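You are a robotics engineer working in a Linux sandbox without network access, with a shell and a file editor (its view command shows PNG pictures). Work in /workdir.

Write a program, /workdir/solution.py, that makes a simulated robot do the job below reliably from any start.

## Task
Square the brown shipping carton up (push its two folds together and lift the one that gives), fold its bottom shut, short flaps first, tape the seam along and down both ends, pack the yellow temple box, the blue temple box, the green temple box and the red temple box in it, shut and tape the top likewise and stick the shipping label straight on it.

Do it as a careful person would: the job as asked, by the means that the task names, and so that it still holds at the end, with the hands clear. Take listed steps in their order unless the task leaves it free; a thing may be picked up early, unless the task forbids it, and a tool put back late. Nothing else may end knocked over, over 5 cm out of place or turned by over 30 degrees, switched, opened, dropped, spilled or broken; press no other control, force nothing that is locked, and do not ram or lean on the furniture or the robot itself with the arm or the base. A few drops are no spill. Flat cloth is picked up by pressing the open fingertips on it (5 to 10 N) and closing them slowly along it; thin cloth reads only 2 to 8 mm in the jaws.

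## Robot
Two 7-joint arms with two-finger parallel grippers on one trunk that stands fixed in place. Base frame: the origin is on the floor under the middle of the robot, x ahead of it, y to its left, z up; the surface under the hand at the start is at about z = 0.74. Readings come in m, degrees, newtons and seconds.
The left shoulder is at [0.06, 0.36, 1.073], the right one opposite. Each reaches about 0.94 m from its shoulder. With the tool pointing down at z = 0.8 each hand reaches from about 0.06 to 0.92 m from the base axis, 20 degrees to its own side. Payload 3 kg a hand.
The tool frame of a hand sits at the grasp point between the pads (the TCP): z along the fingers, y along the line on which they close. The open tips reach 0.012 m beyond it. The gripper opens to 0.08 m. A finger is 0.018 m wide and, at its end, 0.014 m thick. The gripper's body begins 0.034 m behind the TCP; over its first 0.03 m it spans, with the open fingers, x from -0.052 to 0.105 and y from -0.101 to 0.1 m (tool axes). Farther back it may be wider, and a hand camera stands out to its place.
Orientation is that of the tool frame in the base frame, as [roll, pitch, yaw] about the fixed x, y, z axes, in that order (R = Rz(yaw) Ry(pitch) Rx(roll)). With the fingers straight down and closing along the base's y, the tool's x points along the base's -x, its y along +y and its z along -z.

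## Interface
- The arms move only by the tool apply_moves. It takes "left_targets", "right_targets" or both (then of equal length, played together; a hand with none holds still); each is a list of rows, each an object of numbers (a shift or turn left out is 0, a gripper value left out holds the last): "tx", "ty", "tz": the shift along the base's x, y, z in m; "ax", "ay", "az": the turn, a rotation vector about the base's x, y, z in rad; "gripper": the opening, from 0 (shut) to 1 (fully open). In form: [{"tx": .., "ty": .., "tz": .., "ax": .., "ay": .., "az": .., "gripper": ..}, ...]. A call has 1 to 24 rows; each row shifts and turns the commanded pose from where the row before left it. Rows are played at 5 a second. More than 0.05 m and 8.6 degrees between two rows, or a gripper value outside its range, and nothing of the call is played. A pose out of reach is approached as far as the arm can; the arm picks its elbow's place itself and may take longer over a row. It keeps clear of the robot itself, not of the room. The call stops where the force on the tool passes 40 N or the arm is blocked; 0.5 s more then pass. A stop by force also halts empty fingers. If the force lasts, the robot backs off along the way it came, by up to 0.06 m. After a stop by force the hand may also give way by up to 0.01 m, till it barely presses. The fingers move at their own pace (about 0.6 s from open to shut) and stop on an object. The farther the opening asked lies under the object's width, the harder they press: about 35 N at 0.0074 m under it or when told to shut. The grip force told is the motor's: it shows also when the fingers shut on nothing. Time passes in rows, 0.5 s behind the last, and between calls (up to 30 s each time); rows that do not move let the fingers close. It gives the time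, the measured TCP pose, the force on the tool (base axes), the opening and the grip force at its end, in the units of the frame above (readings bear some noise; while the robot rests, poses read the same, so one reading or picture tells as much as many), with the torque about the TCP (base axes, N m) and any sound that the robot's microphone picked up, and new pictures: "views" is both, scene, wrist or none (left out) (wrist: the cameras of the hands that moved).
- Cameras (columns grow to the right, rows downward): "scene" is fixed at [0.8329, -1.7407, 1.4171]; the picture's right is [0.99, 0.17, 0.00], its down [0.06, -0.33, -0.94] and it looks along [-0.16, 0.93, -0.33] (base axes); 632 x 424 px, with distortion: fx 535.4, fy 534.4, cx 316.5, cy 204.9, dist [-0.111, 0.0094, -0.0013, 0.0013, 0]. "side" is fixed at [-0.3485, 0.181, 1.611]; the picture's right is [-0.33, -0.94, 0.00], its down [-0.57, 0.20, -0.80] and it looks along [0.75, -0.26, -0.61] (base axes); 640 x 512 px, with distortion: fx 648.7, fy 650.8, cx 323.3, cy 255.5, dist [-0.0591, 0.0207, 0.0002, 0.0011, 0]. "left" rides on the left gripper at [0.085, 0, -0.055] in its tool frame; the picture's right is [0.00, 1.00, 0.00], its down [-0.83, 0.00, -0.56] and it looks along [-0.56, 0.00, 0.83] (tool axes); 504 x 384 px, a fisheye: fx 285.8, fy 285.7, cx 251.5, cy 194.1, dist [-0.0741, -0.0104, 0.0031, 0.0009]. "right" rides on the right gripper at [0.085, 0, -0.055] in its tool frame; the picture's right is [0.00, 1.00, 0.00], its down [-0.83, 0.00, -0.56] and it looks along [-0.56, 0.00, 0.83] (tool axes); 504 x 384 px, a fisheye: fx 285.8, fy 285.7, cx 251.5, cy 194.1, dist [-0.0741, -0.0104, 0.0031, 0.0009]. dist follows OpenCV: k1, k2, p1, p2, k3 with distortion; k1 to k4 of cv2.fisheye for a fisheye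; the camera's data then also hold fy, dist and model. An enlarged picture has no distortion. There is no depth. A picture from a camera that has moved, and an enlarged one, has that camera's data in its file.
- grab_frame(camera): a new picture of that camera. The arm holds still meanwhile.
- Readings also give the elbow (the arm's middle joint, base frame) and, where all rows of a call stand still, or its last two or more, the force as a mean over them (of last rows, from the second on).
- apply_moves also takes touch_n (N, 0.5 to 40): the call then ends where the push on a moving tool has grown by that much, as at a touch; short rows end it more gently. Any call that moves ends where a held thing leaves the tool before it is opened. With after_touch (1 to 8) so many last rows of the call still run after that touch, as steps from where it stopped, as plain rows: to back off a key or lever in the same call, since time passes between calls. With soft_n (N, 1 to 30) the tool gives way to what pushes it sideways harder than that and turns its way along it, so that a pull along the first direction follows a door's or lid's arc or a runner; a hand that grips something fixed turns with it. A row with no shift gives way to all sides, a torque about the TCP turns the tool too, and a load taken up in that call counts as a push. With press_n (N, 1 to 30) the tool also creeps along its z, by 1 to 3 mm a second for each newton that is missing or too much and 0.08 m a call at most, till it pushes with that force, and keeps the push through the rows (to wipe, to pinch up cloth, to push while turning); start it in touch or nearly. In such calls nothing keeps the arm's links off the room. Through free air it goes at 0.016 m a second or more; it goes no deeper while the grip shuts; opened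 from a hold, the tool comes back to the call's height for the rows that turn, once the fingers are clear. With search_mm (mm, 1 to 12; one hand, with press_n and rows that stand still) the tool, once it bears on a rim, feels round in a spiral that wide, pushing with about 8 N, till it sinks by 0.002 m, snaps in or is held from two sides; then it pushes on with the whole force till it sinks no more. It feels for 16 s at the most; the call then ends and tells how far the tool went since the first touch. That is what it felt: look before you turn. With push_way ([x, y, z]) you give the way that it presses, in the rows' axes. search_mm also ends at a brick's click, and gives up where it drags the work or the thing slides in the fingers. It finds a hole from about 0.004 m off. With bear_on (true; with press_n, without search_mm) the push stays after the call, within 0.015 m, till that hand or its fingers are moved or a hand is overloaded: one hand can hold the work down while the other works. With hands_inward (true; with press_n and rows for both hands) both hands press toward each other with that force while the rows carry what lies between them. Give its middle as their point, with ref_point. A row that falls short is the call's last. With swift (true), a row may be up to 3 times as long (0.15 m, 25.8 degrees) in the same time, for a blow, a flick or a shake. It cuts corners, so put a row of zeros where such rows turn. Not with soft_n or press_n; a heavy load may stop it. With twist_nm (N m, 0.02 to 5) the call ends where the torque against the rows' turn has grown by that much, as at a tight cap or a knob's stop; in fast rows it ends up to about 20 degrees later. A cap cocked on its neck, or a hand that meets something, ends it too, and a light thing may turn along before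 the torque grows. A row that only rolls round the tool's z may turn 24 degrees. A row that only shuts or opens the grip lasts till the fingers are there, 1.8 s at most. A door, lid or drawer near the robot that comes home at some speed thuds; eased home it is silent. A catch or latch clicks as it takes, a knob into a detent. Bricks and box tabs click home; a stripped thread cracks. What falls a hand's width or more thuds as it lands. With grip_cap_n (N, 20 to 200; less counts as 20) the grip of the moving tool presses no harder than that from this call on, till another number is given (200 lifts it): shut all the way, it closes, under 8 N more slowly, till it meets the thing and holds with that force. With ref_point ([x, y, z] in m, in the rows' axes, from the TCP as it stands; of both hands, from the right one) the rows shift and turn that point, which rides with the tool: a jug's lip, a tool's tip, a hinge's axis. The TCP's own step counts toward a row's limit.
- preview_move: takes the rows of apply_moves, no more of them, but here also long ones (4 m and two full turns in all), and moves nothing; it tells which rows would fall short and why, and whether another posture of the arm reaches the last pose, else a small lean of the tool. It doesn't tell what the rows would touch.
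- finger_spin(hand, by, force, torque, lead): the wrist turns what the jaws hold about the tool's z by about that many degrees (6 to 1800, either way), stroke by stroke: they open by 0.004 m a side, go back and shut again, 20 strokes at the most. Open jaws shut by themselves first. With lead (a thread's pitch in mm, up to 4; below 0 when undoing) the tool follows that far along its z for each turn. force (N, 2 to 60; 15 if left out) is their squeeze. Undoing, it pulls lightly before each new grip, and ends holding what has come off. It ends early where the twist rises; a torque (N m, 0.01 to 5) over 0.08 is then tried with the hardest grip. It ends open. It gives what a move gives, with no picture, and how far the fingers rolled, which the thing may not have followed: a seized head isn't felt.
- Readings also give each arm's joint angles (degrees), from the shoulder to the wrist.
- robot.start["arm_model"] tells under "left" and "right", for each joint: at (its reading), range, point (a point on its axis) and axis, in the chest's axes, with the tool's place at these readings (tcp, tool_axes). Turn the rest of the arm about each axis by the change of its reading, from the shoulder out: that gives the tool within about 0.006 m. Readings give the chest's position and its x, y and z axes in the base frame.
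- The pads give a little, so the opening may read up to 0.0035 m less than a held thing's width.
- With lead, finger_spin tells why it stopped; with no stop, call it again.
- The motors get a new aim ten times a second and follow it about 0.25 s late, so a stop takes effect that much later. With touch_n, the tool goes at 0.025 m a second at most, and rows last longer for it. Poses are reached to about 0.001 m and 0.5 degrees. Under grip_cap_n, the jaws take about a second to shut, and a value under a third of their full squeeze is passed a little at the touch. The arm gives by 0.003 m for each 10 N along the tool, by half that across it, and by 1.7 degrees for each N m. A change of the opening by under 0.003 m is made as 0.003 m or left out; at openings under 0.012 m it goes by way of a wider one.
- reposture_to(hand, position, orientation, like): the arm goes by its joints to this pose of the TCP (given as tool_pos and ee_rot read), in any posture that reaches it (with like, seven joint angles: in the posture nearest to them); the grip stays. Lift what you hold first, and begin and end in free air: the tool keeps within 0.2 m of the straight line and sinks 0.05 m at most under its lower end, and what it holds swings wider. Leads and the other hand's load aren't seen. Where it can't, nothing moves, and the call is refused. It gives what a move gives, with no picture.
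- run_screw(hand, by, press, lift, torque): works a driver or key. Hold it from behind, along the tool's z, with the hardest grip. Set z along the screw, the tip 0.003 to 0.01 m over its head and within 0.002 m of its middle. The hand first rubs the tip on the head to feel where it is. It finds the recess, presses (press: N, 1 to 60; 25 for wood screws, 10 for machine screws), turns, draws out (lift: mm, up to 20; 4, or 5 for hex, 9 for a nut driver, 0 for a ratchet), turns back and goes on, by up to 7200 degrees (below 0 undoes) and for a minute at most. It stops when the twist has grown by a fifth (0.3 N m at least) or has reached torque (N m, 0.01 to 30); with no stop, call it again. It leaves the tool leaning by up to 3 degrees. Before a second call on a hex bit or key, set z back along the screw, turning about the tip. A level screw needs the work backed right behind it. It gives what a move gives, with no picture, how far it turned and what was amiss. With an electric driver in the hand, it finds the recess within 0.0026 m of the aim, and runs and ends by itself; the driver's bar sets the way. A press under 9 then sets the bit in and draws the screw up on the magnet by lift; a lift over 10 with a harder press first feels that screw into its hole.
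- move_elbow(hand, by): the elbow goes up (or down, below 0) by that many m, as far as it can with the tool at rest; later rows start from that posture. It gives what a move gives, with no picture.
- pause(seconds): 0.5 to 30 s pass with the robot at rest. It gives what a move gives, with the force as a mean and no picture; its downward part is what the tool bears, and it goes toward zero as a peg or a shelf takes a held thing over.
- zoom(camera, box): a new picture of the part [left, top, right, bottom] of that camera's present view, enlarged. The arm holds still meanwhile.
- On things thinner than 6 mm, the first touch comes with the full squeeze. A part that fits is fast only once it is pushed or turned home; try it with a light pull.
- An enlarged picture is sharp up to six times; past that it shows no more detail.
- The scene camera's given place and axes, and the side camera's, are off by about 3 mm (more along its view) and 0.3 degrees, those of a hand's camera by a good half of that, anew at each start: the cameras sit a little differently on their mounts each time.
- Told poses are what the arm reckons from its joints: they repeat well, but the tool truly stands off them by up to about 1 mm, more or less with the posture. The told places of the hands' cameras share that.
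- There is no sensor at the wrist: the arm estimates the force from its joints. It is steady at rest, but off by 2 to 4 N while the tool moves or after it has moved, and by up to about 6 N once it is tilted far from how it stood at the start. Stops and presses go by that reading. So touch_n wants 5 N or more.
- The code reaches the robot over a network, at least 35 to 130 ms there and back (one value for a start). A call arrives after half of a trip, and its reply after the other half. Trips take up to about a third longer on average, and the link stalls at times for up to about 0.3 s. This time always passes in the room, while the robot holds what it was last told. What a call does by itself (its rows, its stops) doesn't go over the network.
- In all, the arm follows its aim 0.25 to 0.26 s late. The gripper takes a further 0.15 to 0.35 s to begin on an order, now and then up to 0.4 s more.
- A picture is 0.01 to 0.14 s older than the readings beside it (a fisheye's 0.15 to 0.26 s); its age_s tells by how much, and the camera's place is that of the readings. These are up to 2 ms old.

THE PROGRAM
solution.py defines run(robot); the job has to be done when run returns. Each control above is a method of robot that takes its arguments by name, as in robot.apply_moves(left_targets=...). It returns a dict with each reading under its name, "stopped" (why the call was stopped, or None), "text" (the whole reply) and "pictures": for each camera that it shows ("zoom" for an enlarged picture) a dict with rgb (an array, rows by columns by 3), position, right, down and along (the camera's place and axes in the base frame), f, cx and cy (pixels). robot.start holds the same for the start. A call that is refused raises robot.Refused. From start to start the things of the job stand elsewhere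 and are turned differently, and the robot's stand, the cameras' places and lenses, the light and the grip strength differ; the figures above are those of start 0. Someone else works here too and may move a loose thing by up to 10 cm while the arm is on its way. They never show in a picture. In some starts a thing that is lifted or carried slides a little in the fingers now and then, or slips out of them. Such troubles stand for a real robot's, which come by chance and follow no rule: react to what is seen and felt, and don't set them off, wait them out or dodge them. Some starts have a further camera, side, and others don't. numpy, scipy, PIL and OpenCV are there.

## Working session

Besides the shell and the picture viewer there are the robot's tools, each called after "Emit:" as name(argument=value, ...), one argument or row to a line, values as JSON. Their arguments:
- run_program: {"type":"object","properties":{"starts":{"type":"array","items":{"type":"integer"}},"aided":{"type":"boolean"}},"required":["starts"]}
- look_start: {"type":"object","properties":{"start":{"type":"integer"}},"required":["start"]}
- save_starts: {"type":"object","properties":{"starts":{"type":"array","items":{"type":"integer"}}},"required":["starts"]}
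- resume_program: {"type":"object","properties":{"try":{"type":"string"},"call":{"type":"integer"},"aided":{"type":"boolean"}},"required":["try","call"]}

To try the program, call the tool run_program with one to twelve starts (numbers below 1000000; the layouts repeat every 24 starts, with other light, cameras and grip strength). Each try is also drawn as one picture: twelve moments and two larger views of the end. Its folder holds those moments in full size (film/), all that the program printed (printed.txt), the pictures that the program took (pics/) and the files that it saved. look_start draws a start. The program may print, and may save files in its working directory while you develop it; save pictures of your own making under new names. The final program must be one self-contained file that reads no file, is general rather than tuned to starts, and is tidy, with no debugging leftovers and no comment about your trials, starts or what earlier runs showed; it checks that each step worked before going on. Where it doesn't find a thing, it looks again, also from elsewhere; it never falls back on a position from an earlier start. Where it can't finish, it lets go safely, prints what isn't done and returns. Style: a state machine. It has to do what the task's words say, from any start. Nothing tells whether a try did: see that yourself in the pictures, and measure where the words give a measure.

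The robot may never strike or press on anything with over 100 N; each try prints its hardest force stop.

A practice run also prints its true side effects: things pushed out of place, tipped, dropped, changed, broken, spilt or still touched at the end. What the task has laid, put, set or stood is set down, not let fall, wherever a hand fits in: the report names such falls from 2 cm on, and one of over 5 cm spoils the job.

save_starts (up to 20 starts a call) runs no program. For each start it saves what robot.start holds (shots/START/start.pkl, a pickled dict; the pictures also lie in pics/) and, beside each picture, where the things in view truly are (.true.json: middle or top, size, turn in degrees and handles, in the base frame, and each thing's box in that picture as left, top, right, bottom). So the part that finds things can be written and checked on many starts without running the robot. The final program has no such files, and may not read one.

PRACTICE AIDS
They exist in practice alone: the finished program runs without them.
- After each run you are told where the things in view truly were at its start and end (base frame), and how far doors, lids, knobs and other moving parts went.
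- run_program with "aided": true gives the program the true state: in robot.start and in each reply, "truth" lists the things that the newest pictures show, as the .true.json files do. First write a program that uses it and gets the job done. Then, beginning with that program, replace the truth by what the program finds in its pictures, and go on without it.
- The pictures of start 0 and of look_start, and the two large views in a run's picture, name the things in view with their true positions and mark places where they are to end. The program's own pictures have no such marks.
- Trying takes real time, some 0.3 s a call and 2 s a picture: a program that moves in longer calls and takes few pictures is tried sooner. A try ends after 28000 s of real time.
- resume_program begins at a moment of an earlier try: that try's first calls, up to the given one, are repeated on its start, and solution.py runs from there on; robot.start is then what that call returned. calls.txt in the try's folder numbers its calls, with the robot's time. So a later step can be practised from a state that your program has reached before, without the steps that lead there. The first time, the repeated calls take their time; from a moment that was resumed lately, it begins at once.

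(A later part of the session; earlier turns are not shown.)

View /tmp/m.png

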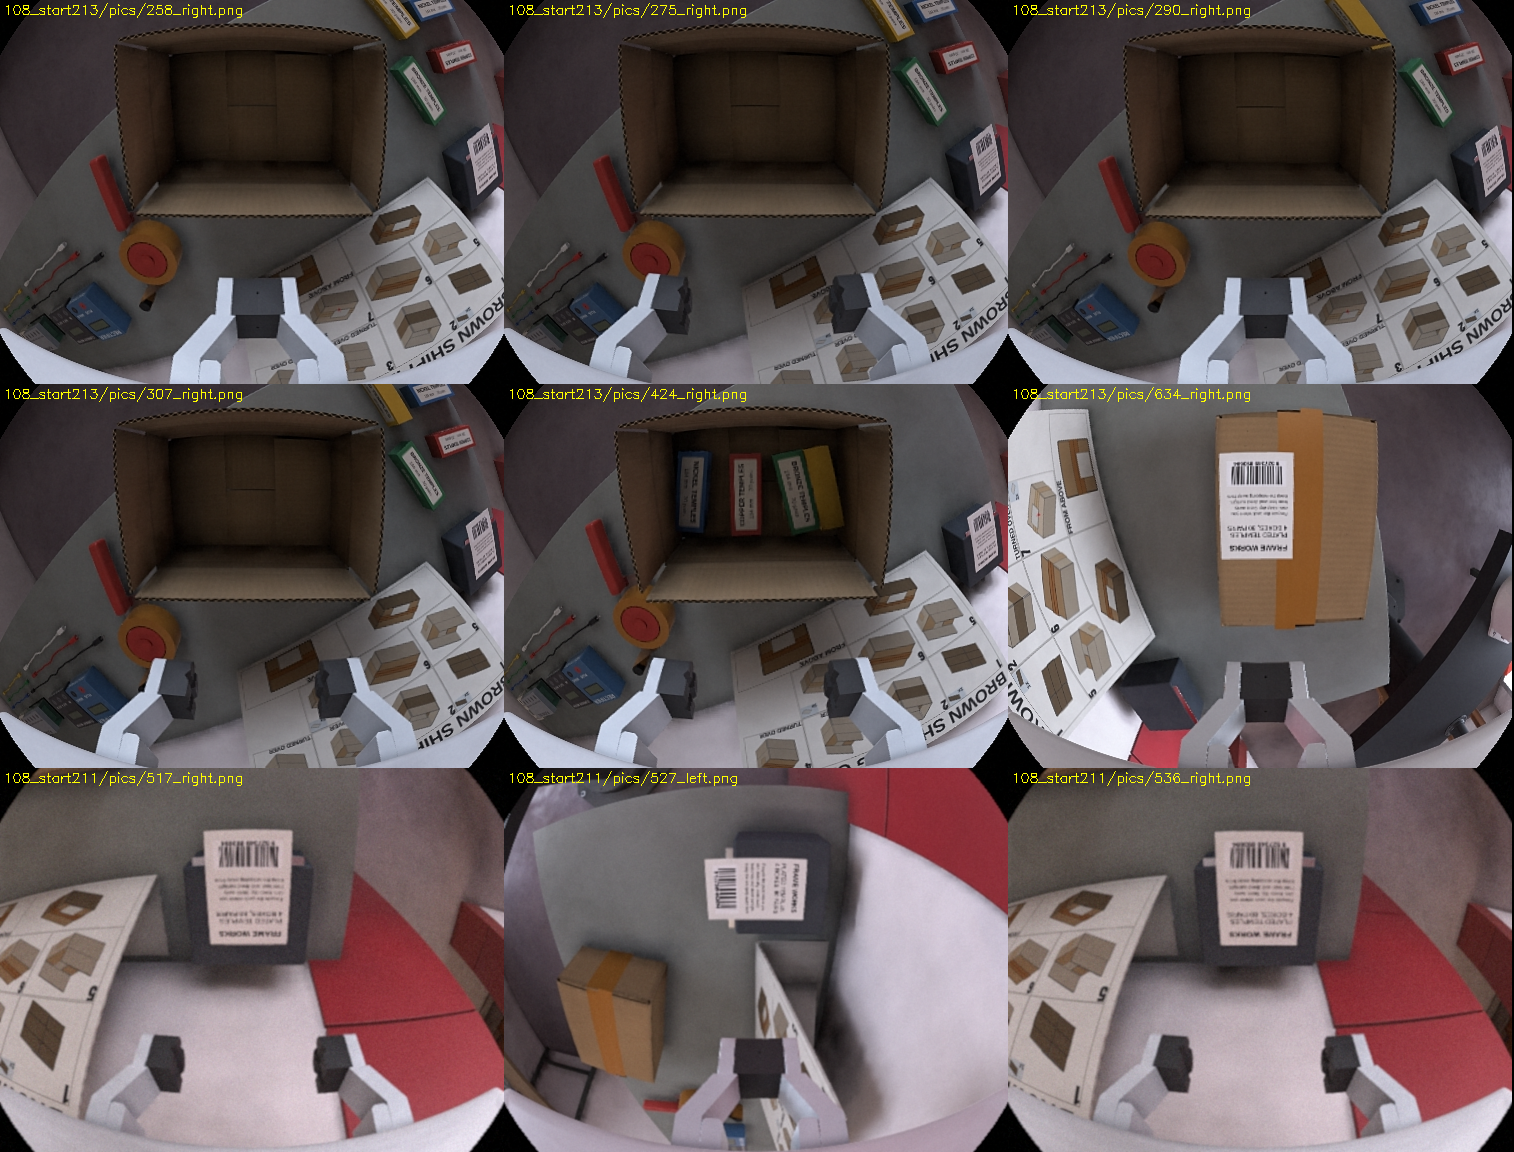

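Emit:
run_program(
  starts=[216,217,218,219,220,221,222,223,224,225,226,227],
)

```text
start 216: the program ran to its end; ended at 1032 s after 516 calls; force stops 0; side effects: none; picture: runs/109_start216/film.png
truly, at the start (base frame, m): brown shipping carton middle [0.6, -0.251, 0.742], turned -34.0 degrees; yellow temple box middle [0.392, -0.104, 0.757], turned 36.0 degrees; brown shipping carton inside top [0.575, -0.288, 0.828], turned -34.0 degrees; blue temple box middle [0.375, -0.014, 0.757], turned 54.0 degrees; green temple box middle [0.531, -0.035, 0.757], turned 52.0 degrees; red temple box middle [0.486, 0.065, 0.757], turned -86.0 degrees; shipping label middle [0.595, 0.126, 0.815], turned -38.0 degrees; label feeder middle [0.611, 0.146, 0.777], turned -38.0 degrees; brown shipping carton left bottom flap middle [0.52, -0.306, 0.749], turned to 0.0 degrees (shut 90.0, open 0.0); brown shipping carton left wall middle [0.57, -0.231, 0.749], turned to 2.0 degrees (shut 90.0, open 0.0); brown shipping carton front bottom flap middle [0.547, -0.329, 0.742], turned to 0.0 degrees (shut 90.0, open 0.0); brown shipping carton left top flap middle [0.621, -0.157, 0.749], turned to 0.0 degrees (shut 90.0, open 0.0); brown shipping carton front top flap middle [0.652, -0.173, 0.742], turned to 0.0 degrees (shut 90.0, open 0.0); brown shipping carton back bottom flap middle [0.688, -0.424, 0.752], turned to 0.0 degrees (shut 90.0, open 0.0); brown shipping carton back wall middle [0.741, -0.346, 0.752], turned to 178.0 degrees (shut 90.0, open 0.0); carton leaflet middle [0.879, -0.089, 0.888], turned -47.0 degrees
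truly, at the end (base frame, m): brown shipping carton middle [0.662, -0.214, 0.792], turned -60.0 degrees; yellow temple box middle [0.547, -0.169, 0.764], turned 32.0 degrees; brown shipping carton inside top [0.587, -0.257, 0.748], turned -60.0 degrees; blue temple box middle [0.643, -0.322, 0.764], turned 28.0 degrees; green temple box middle [0.574, -0.201, 0.764], turned 32.0 degrees; red temple box middle [0.606, -0.259, 0.76], turned -151.0 degrees; shipping label middle [0.631, -0.252, 0.845], turned 29.0 degrees; brown shipping carton right top flap middle [0.626, -0.328, 0.839], turned to 89.9 degrees (shut 90.0, open 0.0); brown shipping carton back top flap middle [0.552, -0.284, 0.843], turned to 90.0 degrees (shut 90.0, open 0.0); brown shipping carton back wall middle [0.515, -0.305, 0.792], turned to 92.1 degrees (shut 90.0, open 0.0); brown shipping carton right wall middle [0.649, -0.365, 0.792], turned to 87.9 degrees (shut 90.0, open 0.0); brown shipping carton front top flap middle [0.625, -0.235, 0.843], turned to 90.1 degrees (shut 90.0, open 0.0); brown shipping carton left top flap middle [0.551, -0.19, 0.839], turned to 89.9 degrees (shut 90.0, open 0.0); brown shipping carton right bottom flap middle [0.626, -0.328, 0.745], turned to 89.7 degrees (shut 90.0, open 0.0); brown shipping carton back bottom flap middle [0.552, -0.284, 0.742], turned to 90.0 degrees (shut 90.0, open 0.0)
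truly, parts that move: brown shipping carton left bottom flap turns from 90 (shut) to 0 (open) degrees: 0 at the start, -0.6 to 130.9 on the way, 89.7 at the end; brown shipping carton left wall turns from 90 (shut) to 0 (open) degrees: 2 at the start, 2 to 132.2 on the way, 87.9 at the end; brown shipping carton front bottom flap turns from 90 (shut) to 0 (open) degrees: 0 at the start, -1.5 to 90.3 on the way, 90 at the end; brown shipping carton left top flap turns from 90 (shut) to 0 (open) degrees: 0 at the start, -1.5 to 131.5 on the way, 89.9 at the end; brown shipping carton front top flap turns from 90 (shut) to 0 (open) degrees: 0 at the start, -5.4 to 90.4 on the way, 90.1 at the end; brown shipping carton back bottom flap turns from 90 (shut) to 0 (open) degrees: 0 at the start, -5.1 to 90.3 on the way, 90 at the end; brown shipping carton back wall turns from 90 (shut) to 0 (open) degrees: 178 at the start, 47.8 to 178 on the way, 92.1 at the end; brown shipping carton right wall turns from 90 (shut) to 0 (open) degrees: 2 at the start, 2 to 132.2 on the way, 87.9 at the end
The carton is packed, taped and labelled.

start 217: the program ran to its end; ended at 1045 s after 514 calls; force stops 0; side effects: none; picture: runs/109_start217/film.png
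truly, at the start (base frame, m): brown shipping carton middle [0.662, -0.24, 0.742], turned -54.0 degrees; yellow temple box middle [0.437, -0.193, 0.757], turned 55.0 degrees; brown shipping carton inside top [0.626, -0.266, 0.828], turned -54.0 degrees; blue temple box middle [0.346, -0.128, 0.757], turned 177.0 degrees; green temple box middle [0.534, -0.054, 0.757], turned -9.0 degrees; red temple box middle [0.437, -0.006, 0.757], turned 48.0 degrees; shipping label middle [0.621, 0.03, 0.815], turned -55.0 degrees; brown shipping carton left bottom flap middle [0.569, -0.264, 0.749], turned to 0.0 degrees (shut 90.0, open 0.0); brown shipping carton front bottom flap middle [0.586, -0.295, 0.742], turned to 0.0 degrees (shut 90.0, open 0.0); label feeder middle [0.642, 0.045, 0.777], turned -55.0 degrees; brown shipping carton back bottom flap middle [0.686, -0.432, 0.752], turned to 0.0 degrees (shut 90.0, open 0.0); brown shipping carton left wall middle [0.642, -0.211, 0.749], turned to 2.0 degrees (shut 90.0, open 0.0); brown shipping carton right bottom flap middle [0.71, -0.459, 0.745], turned to -0.0 degrees (shut 90.0, open 0.0); brown shipping carton back wall middle [0.762, -0.377, 0.752], turned to 178.0 degrees (shut 90.0, open 0.0); brown shipping carton left top flap middle [0.714, -0.159, 0.749], turned to 0.0 degrees (shut 90.0, open 0.0); brown shipping carton right wall middle [0.783, -0.406, 0.745], turned to 2.0 degrees (shut 90.0, open 0.0)
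truly, at the end (base frame, m): brown shipping carton middle [0.628, -0.253, 0.792], turned -60.0 degrees; yellow temple box middle [0.519, -0.21, 0.764], turned 34.0 degrees; brown shipping carton inside top [0.553, -0.297, 0.748], turned -60.0 degrees; blue temple box middle [0.615, -0.374, 0.764], turned -151.0 degrees; green temple box middle [0.594, -0.337, 0.764], turned 29.0 degrees; red temple box middle [0.56, -0.275, 0.762], turned 32.0 degrees; shipping label middle [0.599, -0.29, 0.845], turned 30.0 degrees; brown shipping carton right top flap middle [0.592, -0.368, 0.839], turned to 89.9 degrees (shut 90.0, open 0.0); brown shipping carton back top flap middle [0.517, -0.323, 0.843], turned to 90.0 degrees (shut 90.0, open 0.0); brown shipping carton right wall middle [0.615, -0.405, 0.792], turned to 88.2 degrees (shut 90.0, open 0.0); brown shipping carton back wall middle [0.48, -0.344, 0.792], turned to 91.8 degrees (shut 90.0, open 0.0); brown shipping carton front top flap middle [0.591, -0.275, 0.843], turned to 90.2 degrees (shut 90.0, open 0.0); brown shipping carton left top flap middle [0.516, -0.23, 0.839], turned to 89.9 degrees (shut 90.0, open 0.0); brown shipping carton right bottom flap middle [0.592, -0.368, 0.745], turned to 89.7 degrees (shut 90.0, open 0.0); brown shipping carton back bottom flap middle [0.517, -0.323, 0.742], turned to 90.0 degrees (shut 90.0, open 0.0); brown shipping carton left wall middle [0.493, -0.193, 0.792], turned to 88.2 degrees (shut 90.0, open 0.0)
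truly, parts that move: brown shipping carton left bottom flap turns from 90 (shut) to 0 (open) degrees: 0 at the start, -0.4 to 130.7 on the way, 89.7 at the end; brown shipping carton front bottom flap turns from 90 (shut) to 0 (open) degrees: 0 at the start, -1.5 to 90.3 on the way, 90 at the end; brown shipping carton back bottom flap turns from 90 (shut) to 0 (open) degrees: 0 at the start, -4.8 to 90.3 on the way, 90 at the end; brown shipping carton left wall turns from 90 (shut) to 0 (open) degrees: 2 at the start, 2 to 132.4 on the way, 88.2 at the end; brown shipping carton right bottom flap turns from 90 (shut) to 0 (open) degrees: -0 at the start, -0.2 to 131.7 on the way, 89.7 at the end; brown shipping carton back wall turns from 90 (shut) to 0 (open) degrees: 178 at the start, 47.6 to 178 on the way, 91.8 at the end; brown shipping carton left top flap turns from 90 (shut) to 0 (open) degrees: 0 at the start, -1 to 133.7 on the way, 89.9 at the end; brown shipping carton right wall turns from 90 (shut) to 0 (open) degrees: 2 at the start, 2 to 132.4 on the way, 88.2 at the end
The carton is packed, taped and labelled.

start 218: the program ran to its end; ended at 970 s after 463 calls; force stops 0; side effects: none; picture: runs/109_start218/film.png
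truly, at the start (base frame, m): brown shipping carton middle [0.645, -0.168, 0.742], turned -45.0 degrees; yellow temple box middle [0.473, -0.083, 0.757], turned -141.0 degrees; brown shipping carton inside top [0.613, -0.2, 0.828], turned -45.0 degrees; blue temple box middle [0.378, -0.023, 0.757], turned -103.0 degrees; green temple box middle [0.564, 0.012, 0.757], turned 46.0 degrees; red temple box middle [0.538, 0.08, 0.757], turned -135.0 degrees; shipping label middle [0.634, 0.139, 0.815], turned -45.0 degrees; label feeder middle [0.653, 0.158, 0.777], turned -45.0 degrees; brown shipping carton left bottom flap middle [0.556, -0.207, 0.749], turned to 0.0 degrees (shut 90.0, open 0.0); brown shipping carton front bottom flap middle [0.578, -0.235, 0.742], turned to 0.0 degrees (shut 90.0, open 0.0); brown shipping carton left wall middle [0.62, -0.144, 0.749], turned to 2.0 degrees (shut 90.0, open 0.0); brown shipping carton back bottom flap middle [0.699, -0.355, 0.752], turned to 0.0 degrees (shut 90.0, open 0.0); brown shipping carton left top flap middle [0.684, -0.08, 0.749], turned to 0.0 degrees (shut 90.0, open 0.0); brown shipping carton back wall middle [0.765, -0.289, 0.752], turned to 178.0 degrees (shut 90.0, open 0.0); brown shipping carton right bottom flap middle [0.726, -0.377, 0.745], turned to -0.0 degrees (shut 90.0, open 0.0); brown shipping carton front top flap middle [0.711, -0.102, 0.742], turned to 0.0 degrees (shut 90.0, open 0.0)
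truly, at the end (base frame, m): brown shipping carton middle [0.769, -0.233, 0.792], turned -71.0 degrees; yellow temple box middle [0.68, -0.197, 0.764], turned -161.0 degrees; brown shipping carton inside top [0.687, -0.26, 0.748], turned -71.0 degrees; blue temple box middle [0.393, -0.054, 0.757], turned -135.0 degrees; green temple box middle [0.564, 0.012, 0.757], turned 46.0 degrees; red temple box middle [0.538, 0.08, 0.757], turned -135.0 degrees; shipping label middle [0.634, 0.139, 0.815], turned -45.0 degrees; brown shipping carton back top flap middle [0.608, -0.293, 0.886], turned to 1.0 degrees (shut 90.0, open 0.0); brown shipping carton right top flap middle [0.727, -0.379, 0.882], turned to 0.0 degrees (shut 90.0, open 0.0); brown shipping carton back wall middle [0.607, -0.294, 0.792], turned to 92.1 degrees (shut 90.0, open 0.0); brown shipping carton right wall middle [0.727, -0.379, 0.792], turned to 87.9 degrees (shut 90.0, open 0.0); brown shipping carton front top flap middle [0.77, -0.232, 0.886], turned to -1.4 degrees (shut 90.0, open 0.0)
truly, parts that move: brown shipping carton left bottom flap turns from 90 (shut) to 0 (open) degrees: 0 at the start, -0.7 to 130.2 on the way, 89.7 at the end; brown shipping carton front bottom flap turns from 90 (shut) to 0 (open) degrees: 0 at the start, -1.5 to 90.3 on the way, 90 at the end; brown shipping carton left wall turns from 90 (shut) to 0 (open) degrees: 2 at the start, 2 to 133.1 on the way, 87.9 at the end; brown shipping carton back bottom flap turns from 90 (shut) to 0 (open) degrees: 0 at the start, -5.3 to 90.4 on the way, 90 at the end; brown shipping carton left top flap turns from 90 (shut) to 0 (open) degrees: 0 at the start, -1.5 to 0 on the way, -1.4 at the end; brown shipping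 carton back wall turns from 90 (shut) to 0 (open) degrees: 178 at the start, 46.9 to 178 on the way, 92.1 at the end; brown shipping carton right bottom flap turns from 90 (shut) to 0 (open) degrees: -0 at the start, -0.8 to 133 on the way, 89.7 at the end; brown shipping carton front top flap turns from 90 (shut) to 0 (open) degrees: 0 at the start, -3.7 to 1.4 on the way, -1.4 at the end
place_box: stopped in row 18 (right hand): the arm was blocked (forearm on something outside); the commanded pose is now the measured one
place_box: stopped in row 18 (right hand): the arm was blocked (forearm on something outside); the commanded pose is now the measured one
place_box: stopped in row 18 (right hand): the arm was blocked (forearm on something outside); the commanded pose is now the measured one
place_box: stopped in row 18 (right hand): the arm was blocked (forearm on something outside); the commanded pose is now the measured one
place_box: stopped in row 18 (right hand): the arm was blocked (forearm on something outside); the commanded pose is now the measured one
place_box: stopped in row 18 (right hand): the arm was blocked (forearm on something outside); the commanded pose is now the measured one
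place_box: stopped in row 18 (right hand): the arm was blocked (forearm on something outside); the commanded pose is now the measured one
place_box: stopped in row 18 (right hand): the arm was blocked (forearm on something outside); the commanded pose is now the measured one
place_box: stopped in row 18 (right hand): the arm was blocked (forearm on something outside); the commanded pose is now the measured one
Not done: pack the boxes; fold its top; tape its top; put the tape gun back; stick the label on straight

start 219: the program ran to its end; ended at 1049 s after 501 calls; force stops 0; side effects: none; picture: runs/109_start219/film.png
truly, at the start (base frame, m): brown shipping carton middle [0.645, -0.168, 0.742], turned -45.0 degrees; yellow temple box middle [0.457, -0.094, 0.757], turned 47.0 degrees; brown shipping carton inside top [0.613, -0.2, 0.828], turned -45.0 degrees; blue temple box middle [0.401, -0.038, 0.757], turned 43.0 degrees; green temple box middle [0.564, 0.012, 0.757], turned 46.0 degrees; red temple box middle [0.507, 0.068, 0.757], turned 43.0 degrees; shipping label middle [0.634, 0.139, 0.815], turned -45.0 degrees; brown shipping carton back bottom flap middle [0.699, -0.355, 0.752], turned to 0.0 degrees (shut 90.0, open 0.0); brown shipping carton front bottom flap middle [0.578, -0.235, 0.742], turned to 0.0 degrees (shut 90.0, open 0.0); label feeder middle [0.653, 0.158, 0.777], turned -45.0 degrees; brown shipping carton left bottom flap middle [0.556, -0.207, 0.749], turned to 0.0 degrees (shut 90.0, open 0.0); brown shipping carton right bottom flap middle [0.726, -0.377, 0.745], turned to -0.0 degrees (shut 90.0, open 0.0); brown shipping carton back wall middle [0.765, -0.289, 0.752], turned to 178.0 degrees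 (shut 90.0, open 0.0); brown shipping carton left wall middle [0.62, -0.144, 0.749], turned to 2.0 degrees (shut 90.0, open 0.0); brown shipping carton right wall middle [0.79, -0.314, 0.745], turned to 2.0 degrees (shut 90.0, open 0.0); brown shipping carton back top flap middle [0.831, -0.222, 0.752], turned to 0.0 degrees (shut 90.0, open 0.0)
truly, at the end (base frame, m): brown shipping carton middle [0.696, -0.179, 0.792], turned -59.0 degrees; yellow temple box middle [0.586, -0.136, 0.764], turned -144.0 degrees; brown shipping carton inside top [0.621, -0.223, 0.748], turned -59.0 degrees; blue temple box middle [0.685, -0.299, 0.764], turned 30.0 degrees; green temple box middle [0.605, -0.173, 0.764], turned -144.0 degrees; red temple box middle [0.647, -0.234, 0.762], turned 33.0 degrees; shipping label middle [0.666, -0.213, 0.845], turned 31.0 degrees; brown shipping carton back top flap middle [0.587, -0.251, 0.843], turned to 90.0 degrees (shut 90.0, open 0.0); brown shipping carton right top flap middle [0.662, -0.295, 0.839], turned to 89.9 degrees (shut 90.0, open 0.0); brown shipping carton back wall middle [0.55, -0.273, 0.792], turned to 92.3 degrees (shut 90.0, open 0.0); brown shipping carton right wall middle [0.685, -0.331, 0.792], turned to 87.7 degrees (shut 90.0, open 0.0); brown shipping carton front top flap middle [0.658, -0.201, 0.843], turned to 90.2 degrees (shut 90.0, open 0.0); brown shipping carton left top flap middle [0.584, -0.158, 0.839], turned to 89.9 degrees (shut 90.0, open 0.0)
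truly, parts that move: brown shipping carton back bottom flap turns from 90 (shut) to 0 (open) degrees: 0 at the start, -4.8 to 90.3 on the way, 90 at the end; brown shipping carton front bottom flap turns from 90 (shut) to 0 (open) degrees: 0 at the start, -1.5 to 90.3 on the way, 90 at the end; brown shipping carton left bottom flap turns from 90 (shut) to 0 (open) degrees: 0 at the start, -0.3 to 130.5 on the way, 89.7 at the end; brown shipping carton right bottom flap turns from 90 (shut) to 0 (open) degrees: -0 at the start, -0.2 to 130.4 on the way, 89.7 at the end; brown shipping carton back wall turns from 90 (shut) to 0 (open) degrees: 178 at the start, 47.9 to 178 on the way, 92.3 at the end; brown shipping carton left wall turns from 90 (shut) to 0 (open) degrees: 2 at the start, 2 to 132.1 on the way, 87.7 at the end; brown shipping carton right wall turns from 90 (shut) to 0 (open) degrees: 2 at the start, 2 to 132.1 on the way, 87.7 at the end; brown shipping carton back top flap turns from 90 (shut) to 0 (open) degrees: 0 at the start, -0.6 to 90.3 on the way, 90 at the end
The carton is packed, taped and labelled.

start 220: the program ran to its end; ended at 1084 s after 530 calls; force stops 0; side effects: none; picture: runs/109_start220/film.png
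truly, at the start (base frame, m): brown shipping carton middle [0.63, -0.195, 0.742], turned -51.0 degrees; yellow temple box middle [0.438, -0.14, 0.757], turned 46.0 degrees; brown shipping carton inside top [0.595, -0.223, 0.828], turned -51.0 degrees; blue temple box middle [0.366, -0.041, 0.757], turned 153.0 degrees; green temple box middle [0.527, -0.033, 0.757], turned 39.0 degrees; red temple box middle [0.476, 0.018, 0.757], turned -125.0 degrees; shipping label middle [0.616, 0.08, 0.815], turned -42.0 degrees; brown shipping carton left bottom flap middle [0.537, -0.224, 0.749], turned to 0.0 degrees (shut 90.0, open 0.0); brown shipping carton front bottom flap middle [0.556, -0.254, 0.742], turned to 0.0 degrees (shut 90.0, open 0.0); brown shipping carton left wall middle [0.608, -0.168, 0.749], turned to 2.0 degrees (shut 90.0, open 0.0); label feeder middle [0.633, 0.099, 0.777], turned -42.0 degrees; brown shipping carton back bottom flap middle [0.663, -0.386, 0.752], turned to 0.0 degrees (shut 90.0, open 0.0); brown shipping carton left top flap middle [0.678, -0.112, 0.749], turned to 0.0 degrees (shut 90.0, open 0.0); brown shipping carton right bottom flap middle [0.688, -0.411, 0.745], turned to -0.0 degrees (shut 90.0, open 0.0); brown shipping carton back wall middle [0.736, -0.328, 0.752], turned to 178.0 degrees (shut 90.0, open 0.0); brown shipping carton front top flap middle [0.703, -0.136, 0.742], turned to 0.0 degrees (shut 90.0, open 0.0)
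truly, at the end (base frame, m): brown shipping carton middle [0.664, -0.213, 0.792], turned -60.0 degrees; yellow temple box middle [0.552, -0.174, 0.764], turned 37.0 degrees; brown shipping carton inside top [0.588, -0.257, 0.748], turned -60.0 degrees; blue temple box middle [0.649, -0.336, 0.764], turned 30.0 degrees; green temple box middle [0.628, -0.299, 0.764], turned 29.0 degrees; red temple box middle [0.598, -0.24, 0.76], turned -150.0 degrees; shipping label middle [0.636, -0.252, 0.845], turned 30.0 degrees; brown shipping carton right top flap middle [0.628, -0.328, 0.839], turned to 89.9 degrees (shut 90.0, open 0.0); brown shipping carton back top flap middle [0.554, -0.284, 0.843], turned to 90.0 degrees (shut 90.0, open 0.0); brown shipping carton back wall middle [0.516, -0.305, 0.792], turned to 92.1 degrees (shut 90.0, open 0.0); brown shipping carton right wall middle [0.651, -0.365, 0.792], turned to 87.9 degrees (shut 90.0, open 0.0); brown shipping carton front top flap middle [0.626, -0.235, 0.843], turned to 90.2 degrees (shut 90.0, open 0.0); brown shipping carton left top flap middle [0.552, -0.19, 0.839], turned to 89.9 degrees (shut 90.0, open 0.0); brown shipping carton right bottom flap middle [0.628, -0.328, 0.745], turned to 89.7 degrees (shut 90.0, open 0.0); brown shipping carton back bottom flap middle [0.554, -0.284, 0.742], turned to 90.0 degrees (shut 90.0, open 0.0)
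truly, parts that move: brown shipping carton left bottom flap turns from 90 (shut) to 0 (open) degrees: 0 at the start, 0 to 129 on the way, 89.7 at the end; brown shipping carton front bottom flap turns from 90 (shut) to 0 (open) degrees: 0 at the start, -1.5 to 90.3 on the way, 90 at the end; brown shipping carton left wall turns from 90 (shut) to 0 (open) degrees: 2 at the start, 2 to 131.4 on the way, 87.9 at the end; brown shipping carton back bottom flap turns from 90 (shut) to 0 (open) degrees: 0 at the start, -4.9 to 90.3 on the way, 90 at the end; brown shipping carton left top flap turns from 90 (shut) to 0 (open) degrees: 0 at the start, -0.6 to 132.8 on the way, 89.9 at the end; brown shipping carton right bottom flap turns from 90 (shut) to 0 (open) degrees: -0 at the start, -0.6 to 130.9 on the way, 89.7 at the end; brown shipping carton back wall turns from 90 (shut) to 0 (open) degrees: 178 at the start, 48.6 to 178 on the way, 92.1 at the end; brown shipping carton front top flap turns from 90 (shut) to 0 (open) degrees: 0 at the start, -5.6 to 90.3 on the way, 90.2 at the end
take_label: a finger meets the feeder
The carton is packed, taped and labelled.

start 221: the program ran to its end; ended at 1046 s after 500 calls; force stops 0; side effects: none; picture: runs/109_start221/film.png
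truly, at the start (base frame, m): brown shipping carton middle [0.602, -0.241, 0.742], turned -36.0 degrees; yellow temple box middle [0.492, -0.093, 0.757], turned 49.0 degrees; brown shipping carton inside top [0.576, -0.277, 0.828], turned -36.0 degrees; blue temple box middle [0.384, -0.05, 0.757], turned 55.0 degrees; green temple box middle [0.571, 0.023, 0.757], turned -160.0 degrees; red temple box middle [0.501, 0.105, 0.757], turned -163.0 degrees; shipping label middle [0.656, 0.141, 0.815], turned -48.0 degrees; label feeder middle [0.676, 0.158, 0.777], turned -48.0 degrees; brown shipping carton front bottom flap middle [0.547, -0.317, 0.742], turned to 0.0 degrees (shut 90.0, open 0.0); brown shipping carton left bottom flap middle [0.521, -0.294, 0.749], turned to 0.0 degrees (shut 90.0, open 0.0); brown shipping carton back bottom flap middle [0.685, -0.416, 0.752], turned to 0.0 degrees (shut 90.0, open 0.0); brown shipping carton left wall middle [0.573, -0.221, 0.749], turned to 2.0 degrees (shut 90.0, open 0.0); brown shipping carton back wall middle [0.74, -0.34, 0.752], turned to 178.0 degrees (shut 90.0, open 0.0); brown shipping carton right bottom flap middle [0.716, -0.433, 0.745], turned to -0.0 degrees (shut 90.0, open 0.0); brown shipping carton right wall middle [0.769, -0.36, 0.745], turned to 2.0 degrees (shut 90.0, open 0.0); brown shipping carton front top flap middle [0.656, -0.165, 0.742], turned to 0.0 degrees (shut 90.0, open 0.0)
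truly, at the end (base frame, m): brown shipping carton middle [0.693, -0.18, 0.792], turned -59.0 degrees; yellow temple box middle [0.579, -0.138, 0.764], turned 35.0 degrees; brown shipping carton inside top [0.619, -0.225, 0.748], turned -59.0 degrees; blue temple box middle [0.678, -0.299, 0.764], turned 27.0 degrees; green temple box middle [0.604, -0.172, 0.764], turned -145.0 degrees; red temple box middle [0.639, -0.229, 0.762], turned -149.0 degrees; shipping label middle [0.666, -0.22, 0.846], turned 32.0 degrees; brown shipping carton back top flap middle [0.585, -0.253, 0.843], turned to 90.0 degrees (shut 90.0, open 0.0); brown shipping carton right top flap middle [0.66, -0.296, 0.839], turned to 89.9 degrees (shut 90.0, open 0.0); brown shipping carton back wall middle [0.548, -0.276, 0.792], turned to 92.3 degrees (shut 90.0, open 0.0); brown shipping carton right wall middle [0.684, -0.332, 0.792], turned to 87.7 degrees (shut 90.0, open 0.0); brown shipping carton front top flap middle [0.656, -0.202, 0.843], turned to 90.1 degrees (shut 90.0, open 0.0); brown shipping carton left top flap middle [0.581, -0.16, 0.839], turned to 89.9 degrees (shut 90.0, open 0.0)
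truly, parts that move: brown shipping carton front bottom flap turns from 90 (shut) to 0 (open) degrees: 0 at the start, -1.5 to 90.3 on the way, 90 at the end; brown shipping carton left bottom flap turns from 90 (shut) to 0 (open) degrees: 0 at the start, -0.1 to 130.3 on the way, 89.7 at the end; brown shipping carton back bottom flap turns from 90 (shut) to 0 (open) degrees: 0 at the start, -5 to 90.3 on the way, 90 at the end; brown shipping carton left wall turns from 90 (shut) to 0 (open) degrees: 2 at the start, 2 to 131.4 on the way, 87.7 at the end; brown shipping carton back wall turns from 90 (shut) to 0 (open) degrees: 178 at the start, 48.6 to 178 on the way, 92.3 at the end; brown shipping carton right bottom flap turns from 90 (shut) to 0 (open) degrees: -0 at the start, -0.2 to 130.6 on the way, 89.7 at the end; brown shipping carton right wall turns from 90 (shut) to 0 (open) degrees: 2 at the start, 2 to 131.4 on the way, 87.7 at the end; brown shipping carton front top flap turns from 90 (shut) to 0 (open) degrees: 0 at the start, -6.9 to 90.3 on the way, 90.1 at the end
check_packing: the standing carton is not where it was
The carton is packed, taped and labelled.

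start 222: the program ran to its end; ended at 340 s after 158 calls; force stops 1, the hardest at 67 N; side effects: none; picture: runs/109_start222/film.png
truly, at the start (base frame, m): yellow temple box middle [0.541, -0.151, 0.757], turned 47.0 degrees; brown shipping carton inside top [0.629, -0.294, 0.828], turned -45.0 degrees; blue temple box middle [0.46, -0.143, 0.757], turned -134.0 degrees; green temple box middle [0.645, -0.045, 0.757], turned 23.0 degrees; red temple box middle [0.536, 0.006, 0.757], turned 40.0 degrees; shipping label middle [0.689, 0.113, 0.815], turned -43.0 degrees; brown shipping carton left bottom flap middle [0.572, -0.3, 0.749], turned to 0.0 degrees (shut 90.0, open 0.0); brown shipping carton front bottom flap middle [0.594, -0.328, 0.742], turned to 0.0 degrees (shut 90.0, open 0.0); label feeder middle [0.706, 0.133, 0.777], turned -43.0 degrees; brown shipping carton back bottom flap middle [0.714, -0.449, 0.752], turned to 0.0 degrees (shut 90.0, open 0.0); brown shipping carton left wall middle [0.637, -0.237, 0.749], turned to 2.0 degrees (shut 90.0, open 0.0); brown shipping carton right bottom flap middle [0.741, -0.471, 0.745], turned to -0.0 degrees (shut 90.0, open 0.0); brown shipping carton back wall middle [0.78, -0.383, 0.752], turned to 178.0 degrees (shut 90.0, open 0.0); brown shipping carton right wall middle [0.805, -0.409, 0.745], turned to 2.0 degrees (shut 90.0, open 0.0); brown shipping carton left top flap middle [0.701, -0.174, 0.749], turned to 0.0 degrees (shut 90.0, open 0.0); brown shipping carton front top flap middle [0.728, -0.196, 0.742], turned to 0.0 degrees (shut 90.0, open 0.0)
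truly, at the end (base frame, m): brown shipping carton middle [0.614, -0.327, 0.876], turned -54.0 degrees; yellow temple box middle [0.54, -0.15, 0.757], turned 48.0 degrees; brown shipping carton inside top [0.685, -0.276, 0.921], turned -54.0 degrees; blue temple box middle [0.46, -0.143, 0.757], turned -134.0 degrees; green temple box middle [0.645, -0.045, 0.757], turned 23.0 degrees; red temple box middle [0.536, 0.006, 0.757], turned 40.0 degrees; shipping label middle [0.689, 0.113, 0.815], turned -43.0 degrees; brown shipping carton front bottom flap middle [0.642, -0.307, 0.953], turned to 53.2 degrees (shut 90.0, open 0.0); brown shipping carton right bottom flap middle [0.734, -0.342, 0.924], turned to 88.9 degrees (shut 90.0, open 0.0); brown shipping carton left bottom flap middle [0.64, -0.216, 0.924], turned to 88.9 degrees (shut 90.0, open 0.0); brown shipping carton right wall middle [0.758, -0.378, 0.876], turned to 87.7 degrees (shut 90.0, open 0.0); brown shipping carton back bottom flap middle [0.731, -0.251, 0.953], turned to 53.2 degrees (shut 90.0, open 0.0); brown shipping carton front top flap middle [0.614, -0.327, 0.783], turned to 0.4 degrees (shut 90.0, open 0.0); brown shipping carton left wall middle [0.616, -0.18, 0.876], turned to 87.7 degrees (shut 90.0, open 0.0); brown shipping carton right top flap middle [0.757, -0.378, 0.787], turned to -0.0 degrees (shut 90.0, open 0.0); brown shipping carton back wall middle [0.759, -0.231, 0.876], turned to 92.3 degrees (shut 90.0, open 0.0)
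truly, parts that move: brown shipping carton left bottom flap turns from 90 (shut) to 0 (open) degrees: 0 at the start, -0.1 to 130.6 on the way, 88.9 at the end; brown shipping carton front bottom flap turns from 90 (shut) to 0 (open) degrees: 0 at the start, -1.5 to 90.3 on the way, 53.2 at the end; brown shipping carton back bottom flap turns from 90 (shut) to 0 (open) degrees: 0 at the start, -4.9 to 90.3 on the way, 53.2 at the end; brown shipping carton left wall turns from 90 (shut) to 0 (open) degrees: 2 at the start, 2 to 131.3 on the way, 87.7 at the end; brown shipping carton right bottom flap turns from 90 (shut) to 0 (open) degrees: -0 at the start, -0.5 to 131.7 on the way, 88.9 at the end; brown shipping carton back wall turns from 90 (shut) to 0 (open) degrees: 178 at the start, 48.7 to 178 on the way, 92.3 at the end; brown shipping carton right wall turns from 90 (shut) to 0 (open) degrees: 2 at the start, 2 to 131.3 on the way, 87.7 at the end; brown shipping carton left top flap turns from 90 (shut) to 0 (open) degrees: 0 at the start, -0.6 to 0 on the way, -0.5 at the end
shift_gun: the tape gun is out of reach
shift_gun: stopped in row 3 (right hand): the force on the tool passed its limit at 67 N (the readings are from after the stop); the commanded pose is now the measured one
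shift_gun: the tape gun is out of reach
shift_gun: the tape gun is out of reach
shift_gun: the tape gun is out of reach
shift_gun: the tape gun is out of reach
shift_gun: the tape gun is out of reach
shift_gun: the tape gun is out of reach
shift_gun: the tape gun is out of reach
Not done: tape its bottom; pack the boxes; fold its top; tape its top; put the tape gun back; stick the label on straight

start 223: the program ran to its end; ended at 487 s after 270 calls; force stops 0; side effects: ship gun on the floor; picture: runs/109_start223/film.png
truly, at the start (base frame, m): brown shipping carton middle [0.645, -0.168, 0.742], turned -45.0 degrees; yellow temple box middle [0.457, -0.094, 0.757], turned 47.0 degrees; brown shipping carton inside top [0.613, -0.2, 0.828], turned -45.0 degrees; blue temple box middle [0.4, -0.018, 0.757], turned -88.0 degrees; green temple box middle [0.564, 0.012, 0.757], turned 46.0 degrees; red temple box middle [0.507, 0.068, 0.757], turned 43.0 degrees; shipping label middle [0.634, 0.139, 0.815], turned -45.0 degrees; brown shipping carton left bottom flap middle [0.556, -0.207, 0.749], turned to 0.0 degrees (shut 90.0, open 0.0); label feeder middle [0.653, 0.158, 0.777], turned -45.0 degrees; brown shipping carton front bottom flap middle [0.578, -0.235, 0.742], turned to 0.0 degrees (shut 90.0, open 0.0); brown shipping carton left wall middle [0.62, -0.144, 0.749], turned to 2.0 degrees (shut 90.0, open 0.0); brown shipping carton back bottom flap middle [0.699, -0.355, 0.752], turned to 0.0 degrees (shut 90.0, open 0.0); brown shipping carton back wall middle [0.765, -0.289, 0.752], turned to 178.0 degrees (shut 90.0, open 0.0); brown shipping carton left top flap middle [0.684, -0.08, 0.749], turned to 0.0 degrees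 (shut 90.0, open 0.0); brown shipping carton right bottom flap middle [0.726, -0.377, 0.745], turned to -0.0 degrees (shut 90.0, open 0.0); brown shipping carton front top flap middle [0.711, -0.102, 0.742], turned to 0.0 degrees (shut 90.0, open 0.0)
truly, at the end (base frame, m): brown shipping carton middle [0.552, -0.266, 0.876], turned -54.0 degrees; yellow temple box middle [0.457, -0.094, 0.757], turned 47.0 degrees; brown shipping carton inside top [0.622, -0.215, 0.921], turned -54.0 degrees; blue temple box middle [0.4, -0.018, 0.757], turned -88.0 degrees; green temple box middle [0.564, 0.012, 0.757], turned 46.0 degrees; red temple box middle [0.507, 0.068, 0.757], turned 43.0 degrees; shipping label middle [0.634, 0.139, 0.815], turned -45.0 degrees; brown shipping carton front bottom flap middle [0.587, -0.241, 0.927], turned to 90.2 degrees (shut 90.0, open 0.0); brown shipping carton right bottom flap middle [0.671, -0.281, 0.923], turned to 90.0 degrees (shut 90.0, open 0.0); brown shipping carton right wall middle [0.695, -0.317, 0.876], turned to 88.0 degrees (shut 90.0, open 0.0); brown shipping carton back bottom flap middle [0.661, -0.194, 0.927], turned to 90.2 degrees (shut 90.0, open 0.0); brown shipping carton left bottom flap middle [0.577, -0.154, 0.923], turned to 90.0 degrees (shut 90.0, open 0.0); brown shipping carton front top flap middle [0.552, -0.265, 0.783], turned to 1.0 degrees (shut 90.0, open 0.0); brown shipping carton right top flap middle [0.695, -0.317, 0.787], turned to -0.0 degrees (shut 90.0, open 0.0)
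truly, parts that move: brown shipping carton left bottom flap turns from 90 (shut) to 0 (open) degrees: 0 at the start, -0.4 to 130.3 on the way, 90 at the end; brown shipping carton front bottom flap turns from 90 (shut) to 0 (open) degrees: 0 at the start, -1.4 to 90.3 on the way, 90.2 at the end; brown shipping carton left wall turns from 90 (shut) to 0 (open) degrees: 2 at the start, 2 to 131.8 on the way, 88 at the end; brown shipping carton back bottom flap turns from 90 (shut) to 0 (open) degrees: 0 at the start, -5.3 to 90.3 on the way, 90.2 at the end; brown shipping carton back wall turns from 90 (shut) to 0 (open) degrees: 178 at the start, 48.2 to 178 on the way, 92 at the end; brown shipping carton left top flap turns from 90 (shut) to 0 (open) degrees: 0 at the start, -0.4 to 0 on the way, -0.3 at the end; brown shipping carton right bottom flap turns from 90 (shut) to 0 (open) degrees: -0 at the start, -0.4 to 132.8 on the way, 90 at the end; brown shipping carton front top flap turns from 90 (shut) to 0 (open) degrees: 0 at the start, -0.1 to 1.1 on the way, 1 at the end
return_gun: stopped (right hand): the held thing left the tool; the commanded pose is now the measured one
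shift_gun: the tape gun can't be seen
look_again_for_gun: the tape gun can't be seen
look_again_for_gun: the tape gun can't be seen
look_again_for_gun: the tape gun can't be seen
look_again_for_gun: the tape gun can't be seen
look_again_for_gun: the tape gun can't be seen
look_again_for_gun: the tape gun can't be seen
look_again_for_gun: the tape gun can't be seen
Not done: tape its bottom; pack the boxes; fold its top; tape its top; put the tape gun back; stick the label on straight

start 224: the program ran to its end; ended at 480 s after 231 calls; force stops 1, the hardest at 43 N; side effects: none; picture: runs/109_start224/film.png
truly, at the start (base frame, m): brown shipping carton middle [0.645, -0.239, 0.742], turned -45.0 degrees; yellow temple box middle [0.457, -0.165, 0.757], turned 47.0 degrees; brown shipping carton inside top [0.613, -0.271, 0.828], turned -45.0 degrees; blue temple box middle [0.378, -0.091, 0.757], turned 20.0 degrees; green temple box middle [0.564, -0.059, 0.757], turned 46.0 degrees; red temple box middle [0.507, -0.002, 0.757], turned 43.0 degrees; shipping label middle [0.634, 0.069, 0.815], turned -45.0 degrees; brown shipping carton left bottom flap middle [0.556, -0.278, 0.749], turned to 0.0 degrees (shut 90.0, open 0.0); brown shipping carton front bottom flap middle [0.579, -0.305, 0.742], turned to 0.0 degrees (shut 90.0, open 0.0); brown shipping carton left wall middle [0.62, -0.214, 0.749], turned to 2.0 degrees (shut 90.0, open 0.0); label feeder middle [0.653, 0.087, 0.777], turned -45.0 degrees; brown shipping carton back bottom flap middle [0.699, -0.425, 0.752], turned to 0.0 degrees (shut 90.0, open 0.0); brown shipping carton left top flap middle [0.684, -0.151, 0.749], turned to 0.0 degrees (shut 90.0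, open 0.0); brown shipping carton front top flap middle [0.711, -0.173, 0.742], turned to 0.0 degrees (shut 90.0, open 0.0); brown shipping carton back wall middle [0.765, -0.359, 0.752], turned to 178.0 degrees (shut 90.0, open 0.0); brown shipping carton right bottom flap middle [0.726, -0.448, 0.745], turned to -0.0 degrees (shut 90.0, open 0.0)
truly, at the end (base frame, m): brown shipping carton middle [0.545, -0.334, 0.876], turned -60.0 degrees; yellow temple box middle [0.457, -0.165, 0.757], turned 47.0 degrees; brown shipping carton inside top [0.62, -0.29, 0.921], turned -60.0 degrees; blue temple box middle [0.378, -0.091, 0.757], turned 20.0 degrees; green temple box middle [0.564, -0.059, 0.757], turned 46.0 degrees; red temple box middle [0.507, -0.002, 0.757], turned 43.0 degrees; shipping label middle [0.634, 0.069, 0.815], turned -45.0 degrees; brown shipping carton front bottom flap middle [0.544, -0.334, 0.97], turned to -1.0 degrees (shut 90.0, open 0.0); brown shipping carton right bottom flap middle [0.677, -0.384, 0.96], turned to 31.4 degrees (shut 90.0, open 0.0); brown shipping carton right wall middle [0.686, -0.404, 0.876], turned to 82.8 degrees (shut 90.0, open 0.0); brown shipping carton back bottom flap middle [0.706, -0.264, 0.97], turned to -1.9 degrees (shut 90.0, open 0.0); brown shipping carton front top flap middle [0.545, -0.334, 0.783], turned to 0.3 degrees (shut 90.0, open 0.0); brown shipping carton right top flap middle [0.686, -0.405, 0.787], turned to -0.0 degrees (shut 90.0, open 0.0); brown shipping carton back wall middle [0.704, -0.265, 0.876], turned to 97.2 degrees (shut 90.0, open 0.0); brown shipping carton left wall middle [0.563, -0.194, 0.876], turned to 82.8 degrees (shut 90.0, open 0.0); brown shipping carton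 left bottom flap middle [0.547, -0.155, 0.916], turned to -99.6 degrees (shut 90.0, open 0.0)
truly, parts that move: brown shipping carton left bottom flap turns from 90 (shut) to 0 (open) degrees: 0 at the start, -170 to 0.8 on the way, -99.6 at the end; brown shipping carton front bottom flap turns from 90 (shut) to 0 (open) degrees: 0 at the start, -1.1 to 0 on the way, -1 at the end; brown shipping carton left wall turns from 90 (shut) to 0 (open) degrees: 2 at the start, 2 to 132.2 on the way, 82.8 at the end; brown shipping carton back bottom flap turns from 90 (shut) to 0 (open) degrees: 0 at the start, -5.4 to 0 on the way, -1.9 at the end; brown shipping carton left top flap turns from 90 (shut) to 0 (open) degrees: 0 at the start, -0.7 to 0.1 on the way, 0.1 at the end; brown shipping carton front top flap turns from 90 (shut) to 0 (open) degrees: 0 at the start, 0 to 1.1 on the way, 0.3 at the end; brown shipping carton back wall turns from 90 (shut) to 0 (open) degrees: 178 at the start, 47.8 to 178 on the way, 97.2 at the end; brown shipping carton right bottom flap turns from 90 (shut) to 0 (open) degrees: -0 at the start, -0.3 to 62 on the way, 31.4 at the end
fold_short_flaps: the hand does not pass between the long flaps
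fold_short_flaps: the hand does not pass between the long flaps
bring_back: stopped in row 4 (right hand): the force on the tool passed its limit at 43 N (the readings are from after the stop); the commanded pose is now the measured one
bring_back: the standing carton is not where it was
bring_back: the standing carton is not where it was
bring_back: the standing carton is not where it was
bring_back: the standing carton is not where it was
bring_back: the standing carton is not where it was
bring_back: the standing carton is not where it was
bring_back: the standing carton is not where it was
bring_back: the standing carton is not where it was
Not done: fold its bottom; tape its bottom; pack the boxes; fold its top; tape its top; put the tape gun back; stick the label on straight

start 225: the program ran to its end; ended at 1015 s after 501 calls; force stops 0; side effects: none; picture: runs/109_start225/film.png
truly, at the start (base frame, m): brown shipping carton middle [0.652, -0.176, 0.742], turned -59.0 degrees; yellow temple box middle [0.427, -0.143, 0.757], turned 56.0 degrees; brown shipping carton inside top [0.614, -0.199, 0.828], turned -59.0 degrees; blue temple box middle [0.361, -0.09, 0.757], turned -128.0 degrees; green temple box middle [0.522, -0.03, 0.757], turned -157.0 degrees; red temple box middle [0.455, 0.035, 0.757], turned 58.0 degrees; shipping label middle [0.575, 0.122, 0.815], turned -57.0 degrees; label feeder middle [0.597, 0.136, 0.777], turned -57.0 degrees; brown shipping carton left bottom flap middle [0.557, -0.193, 0.749], turned to 0.0 degrees (shut 90.0, open 0.0); brown shipping carton front bottom flap middle [0.572, -0.225, 0.742], turned to 0.0 degrees (shut 90.0, open 0.0); brown shipping carton back bottom flap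 middle [0.66, -0.37, 0.752], turned to 0.0 degrees (shut 90.0, open 0.0); brown shipping carton left wall middle [0.634, -0.146, 0.749], turned to 2.0 degrees (shut 90.0, open 0.0); brown shipping carton right bottom flap middle [0.681, -0.398, 0.745], turned to -0.0 degrees (shut 90.0, open 0.0); brown shipping carton left top flap middle [0.711, -0.1, 0.749], turned to 0.0 degrees (shut 90.0, open 0.0); brown shipping carton back wall middle [0.74, -0.322, 0.752], turned to 178.0 degrees (shut 90.0, open 0.0); brown shipping carton right wall middle [0.758, -0.352, 0.745], turned to 2.0 degrees (shut 90.0, open 0.0)
truly, at the end (base frame, m): brown shipping carton middle [0.662, -0.214, 0.792], turned -59.0 degrees; yellow temple box middle [0.55, -0.172, 0.764], turned 35.0 degrees; brown shipping carton inside top [0.588, -0.259, 0.748], turned -59.0 degrees; blue temple box middle [0.647, -0.337, 0.764], turned -151.0 degrees; green temple box middle [0.574, -0.206, 0.764], turned 35.0 degrees; red temple box middle [0.611, -0.267, 0.762], turned 33.0 degrees; shipping label middle [0.636, -0.254, 0.845], turned 31.0 degrees; brown shipping carton right top flap middle [0.628, -0.33, 0.839], turned to 89.9 degrees (shut 90.0, open 0.0); brown shipping carton back top flap middle [0.554, -0.287, 0.843], turned to 90.0 degrees (shut 90.0, open 0.0); brown shipping carton back wall middle [0.516, -0.309, 0.792], turned to 92.3 degrees (shut 90.0, open 0.0); brown shipping carton right wall middle [0.652, -0.366, 0.792], turned to 87.7 degrees (shut 90.0, open 0.0); brown shipping carton front top flap middle [0.625, -0.237, 0.843], turned to 90.1 degrees (shut 90.0, open 0.0); brown shipping carton left top flap middle [0.55, -0.193, 0.839], turned to 89.9 degrees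 (shut 90.0, open 0.0); brown shipping carton right bottom flap middle [0.628, -0.33, 0.745], turned to 89.7 degrees (shut 90.0, open 0.0); brown shipping carton back bottom flap middle [0.554, -0.287, 0.742], turned to 90.0 degrees (shut 90.0, open 0.0)
truly, parts that move: brown shipping carton left bottom flap turns from 90 (shut) to 0 (open) degrees: 0 at the start, -0.5 to 131.6 on the way, 89.7 at the end; brown shipping carton front bottom flap turns from 90 (shut) to 0 (open) degrees: 0 at the start, -1.5 to 90.3 on the way, 90 at the end; brown shipping carton back bottom flap turns from 90 (shut) to 0 (open) degrees: 0 at the start, -4.9 to 90.3 on the way, 90 at the end; brown shipping carton left wall turns from 90 (shut) to 0 (open) degrees: 2 at the start, 2 to 132.9 on the way, 87.7 at the end; brown shipping carton right bottom flap turns from 90 (shut) to 0 (open) degrees: -0 at the start, -0.7 to 130.5 on the way, 89.7 at the end; brown shipping carton left top flap turns from 90 (shut) to 0 (open) degrees: 0 at the start, -0.8 to 131.5 on the way, 89.9 at the end; brown shipping carton back wall turns from 90 (shut) to 0 (open) degrees: 178 at the start, 47.1 to 178 on the way, 92.3 at the end; brown shipping carton right wall turns from 90 (shut) to 0 (open) degrees: 2 at the start, 2 to 132.9 on the way, 87.7 at the end
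The carton is packed, taped and labelled.

start 226: the program ran to its end; ended at 1064 s after 513 calls; force stops 0; side effects: none; picture: runs/109_start226/film.png
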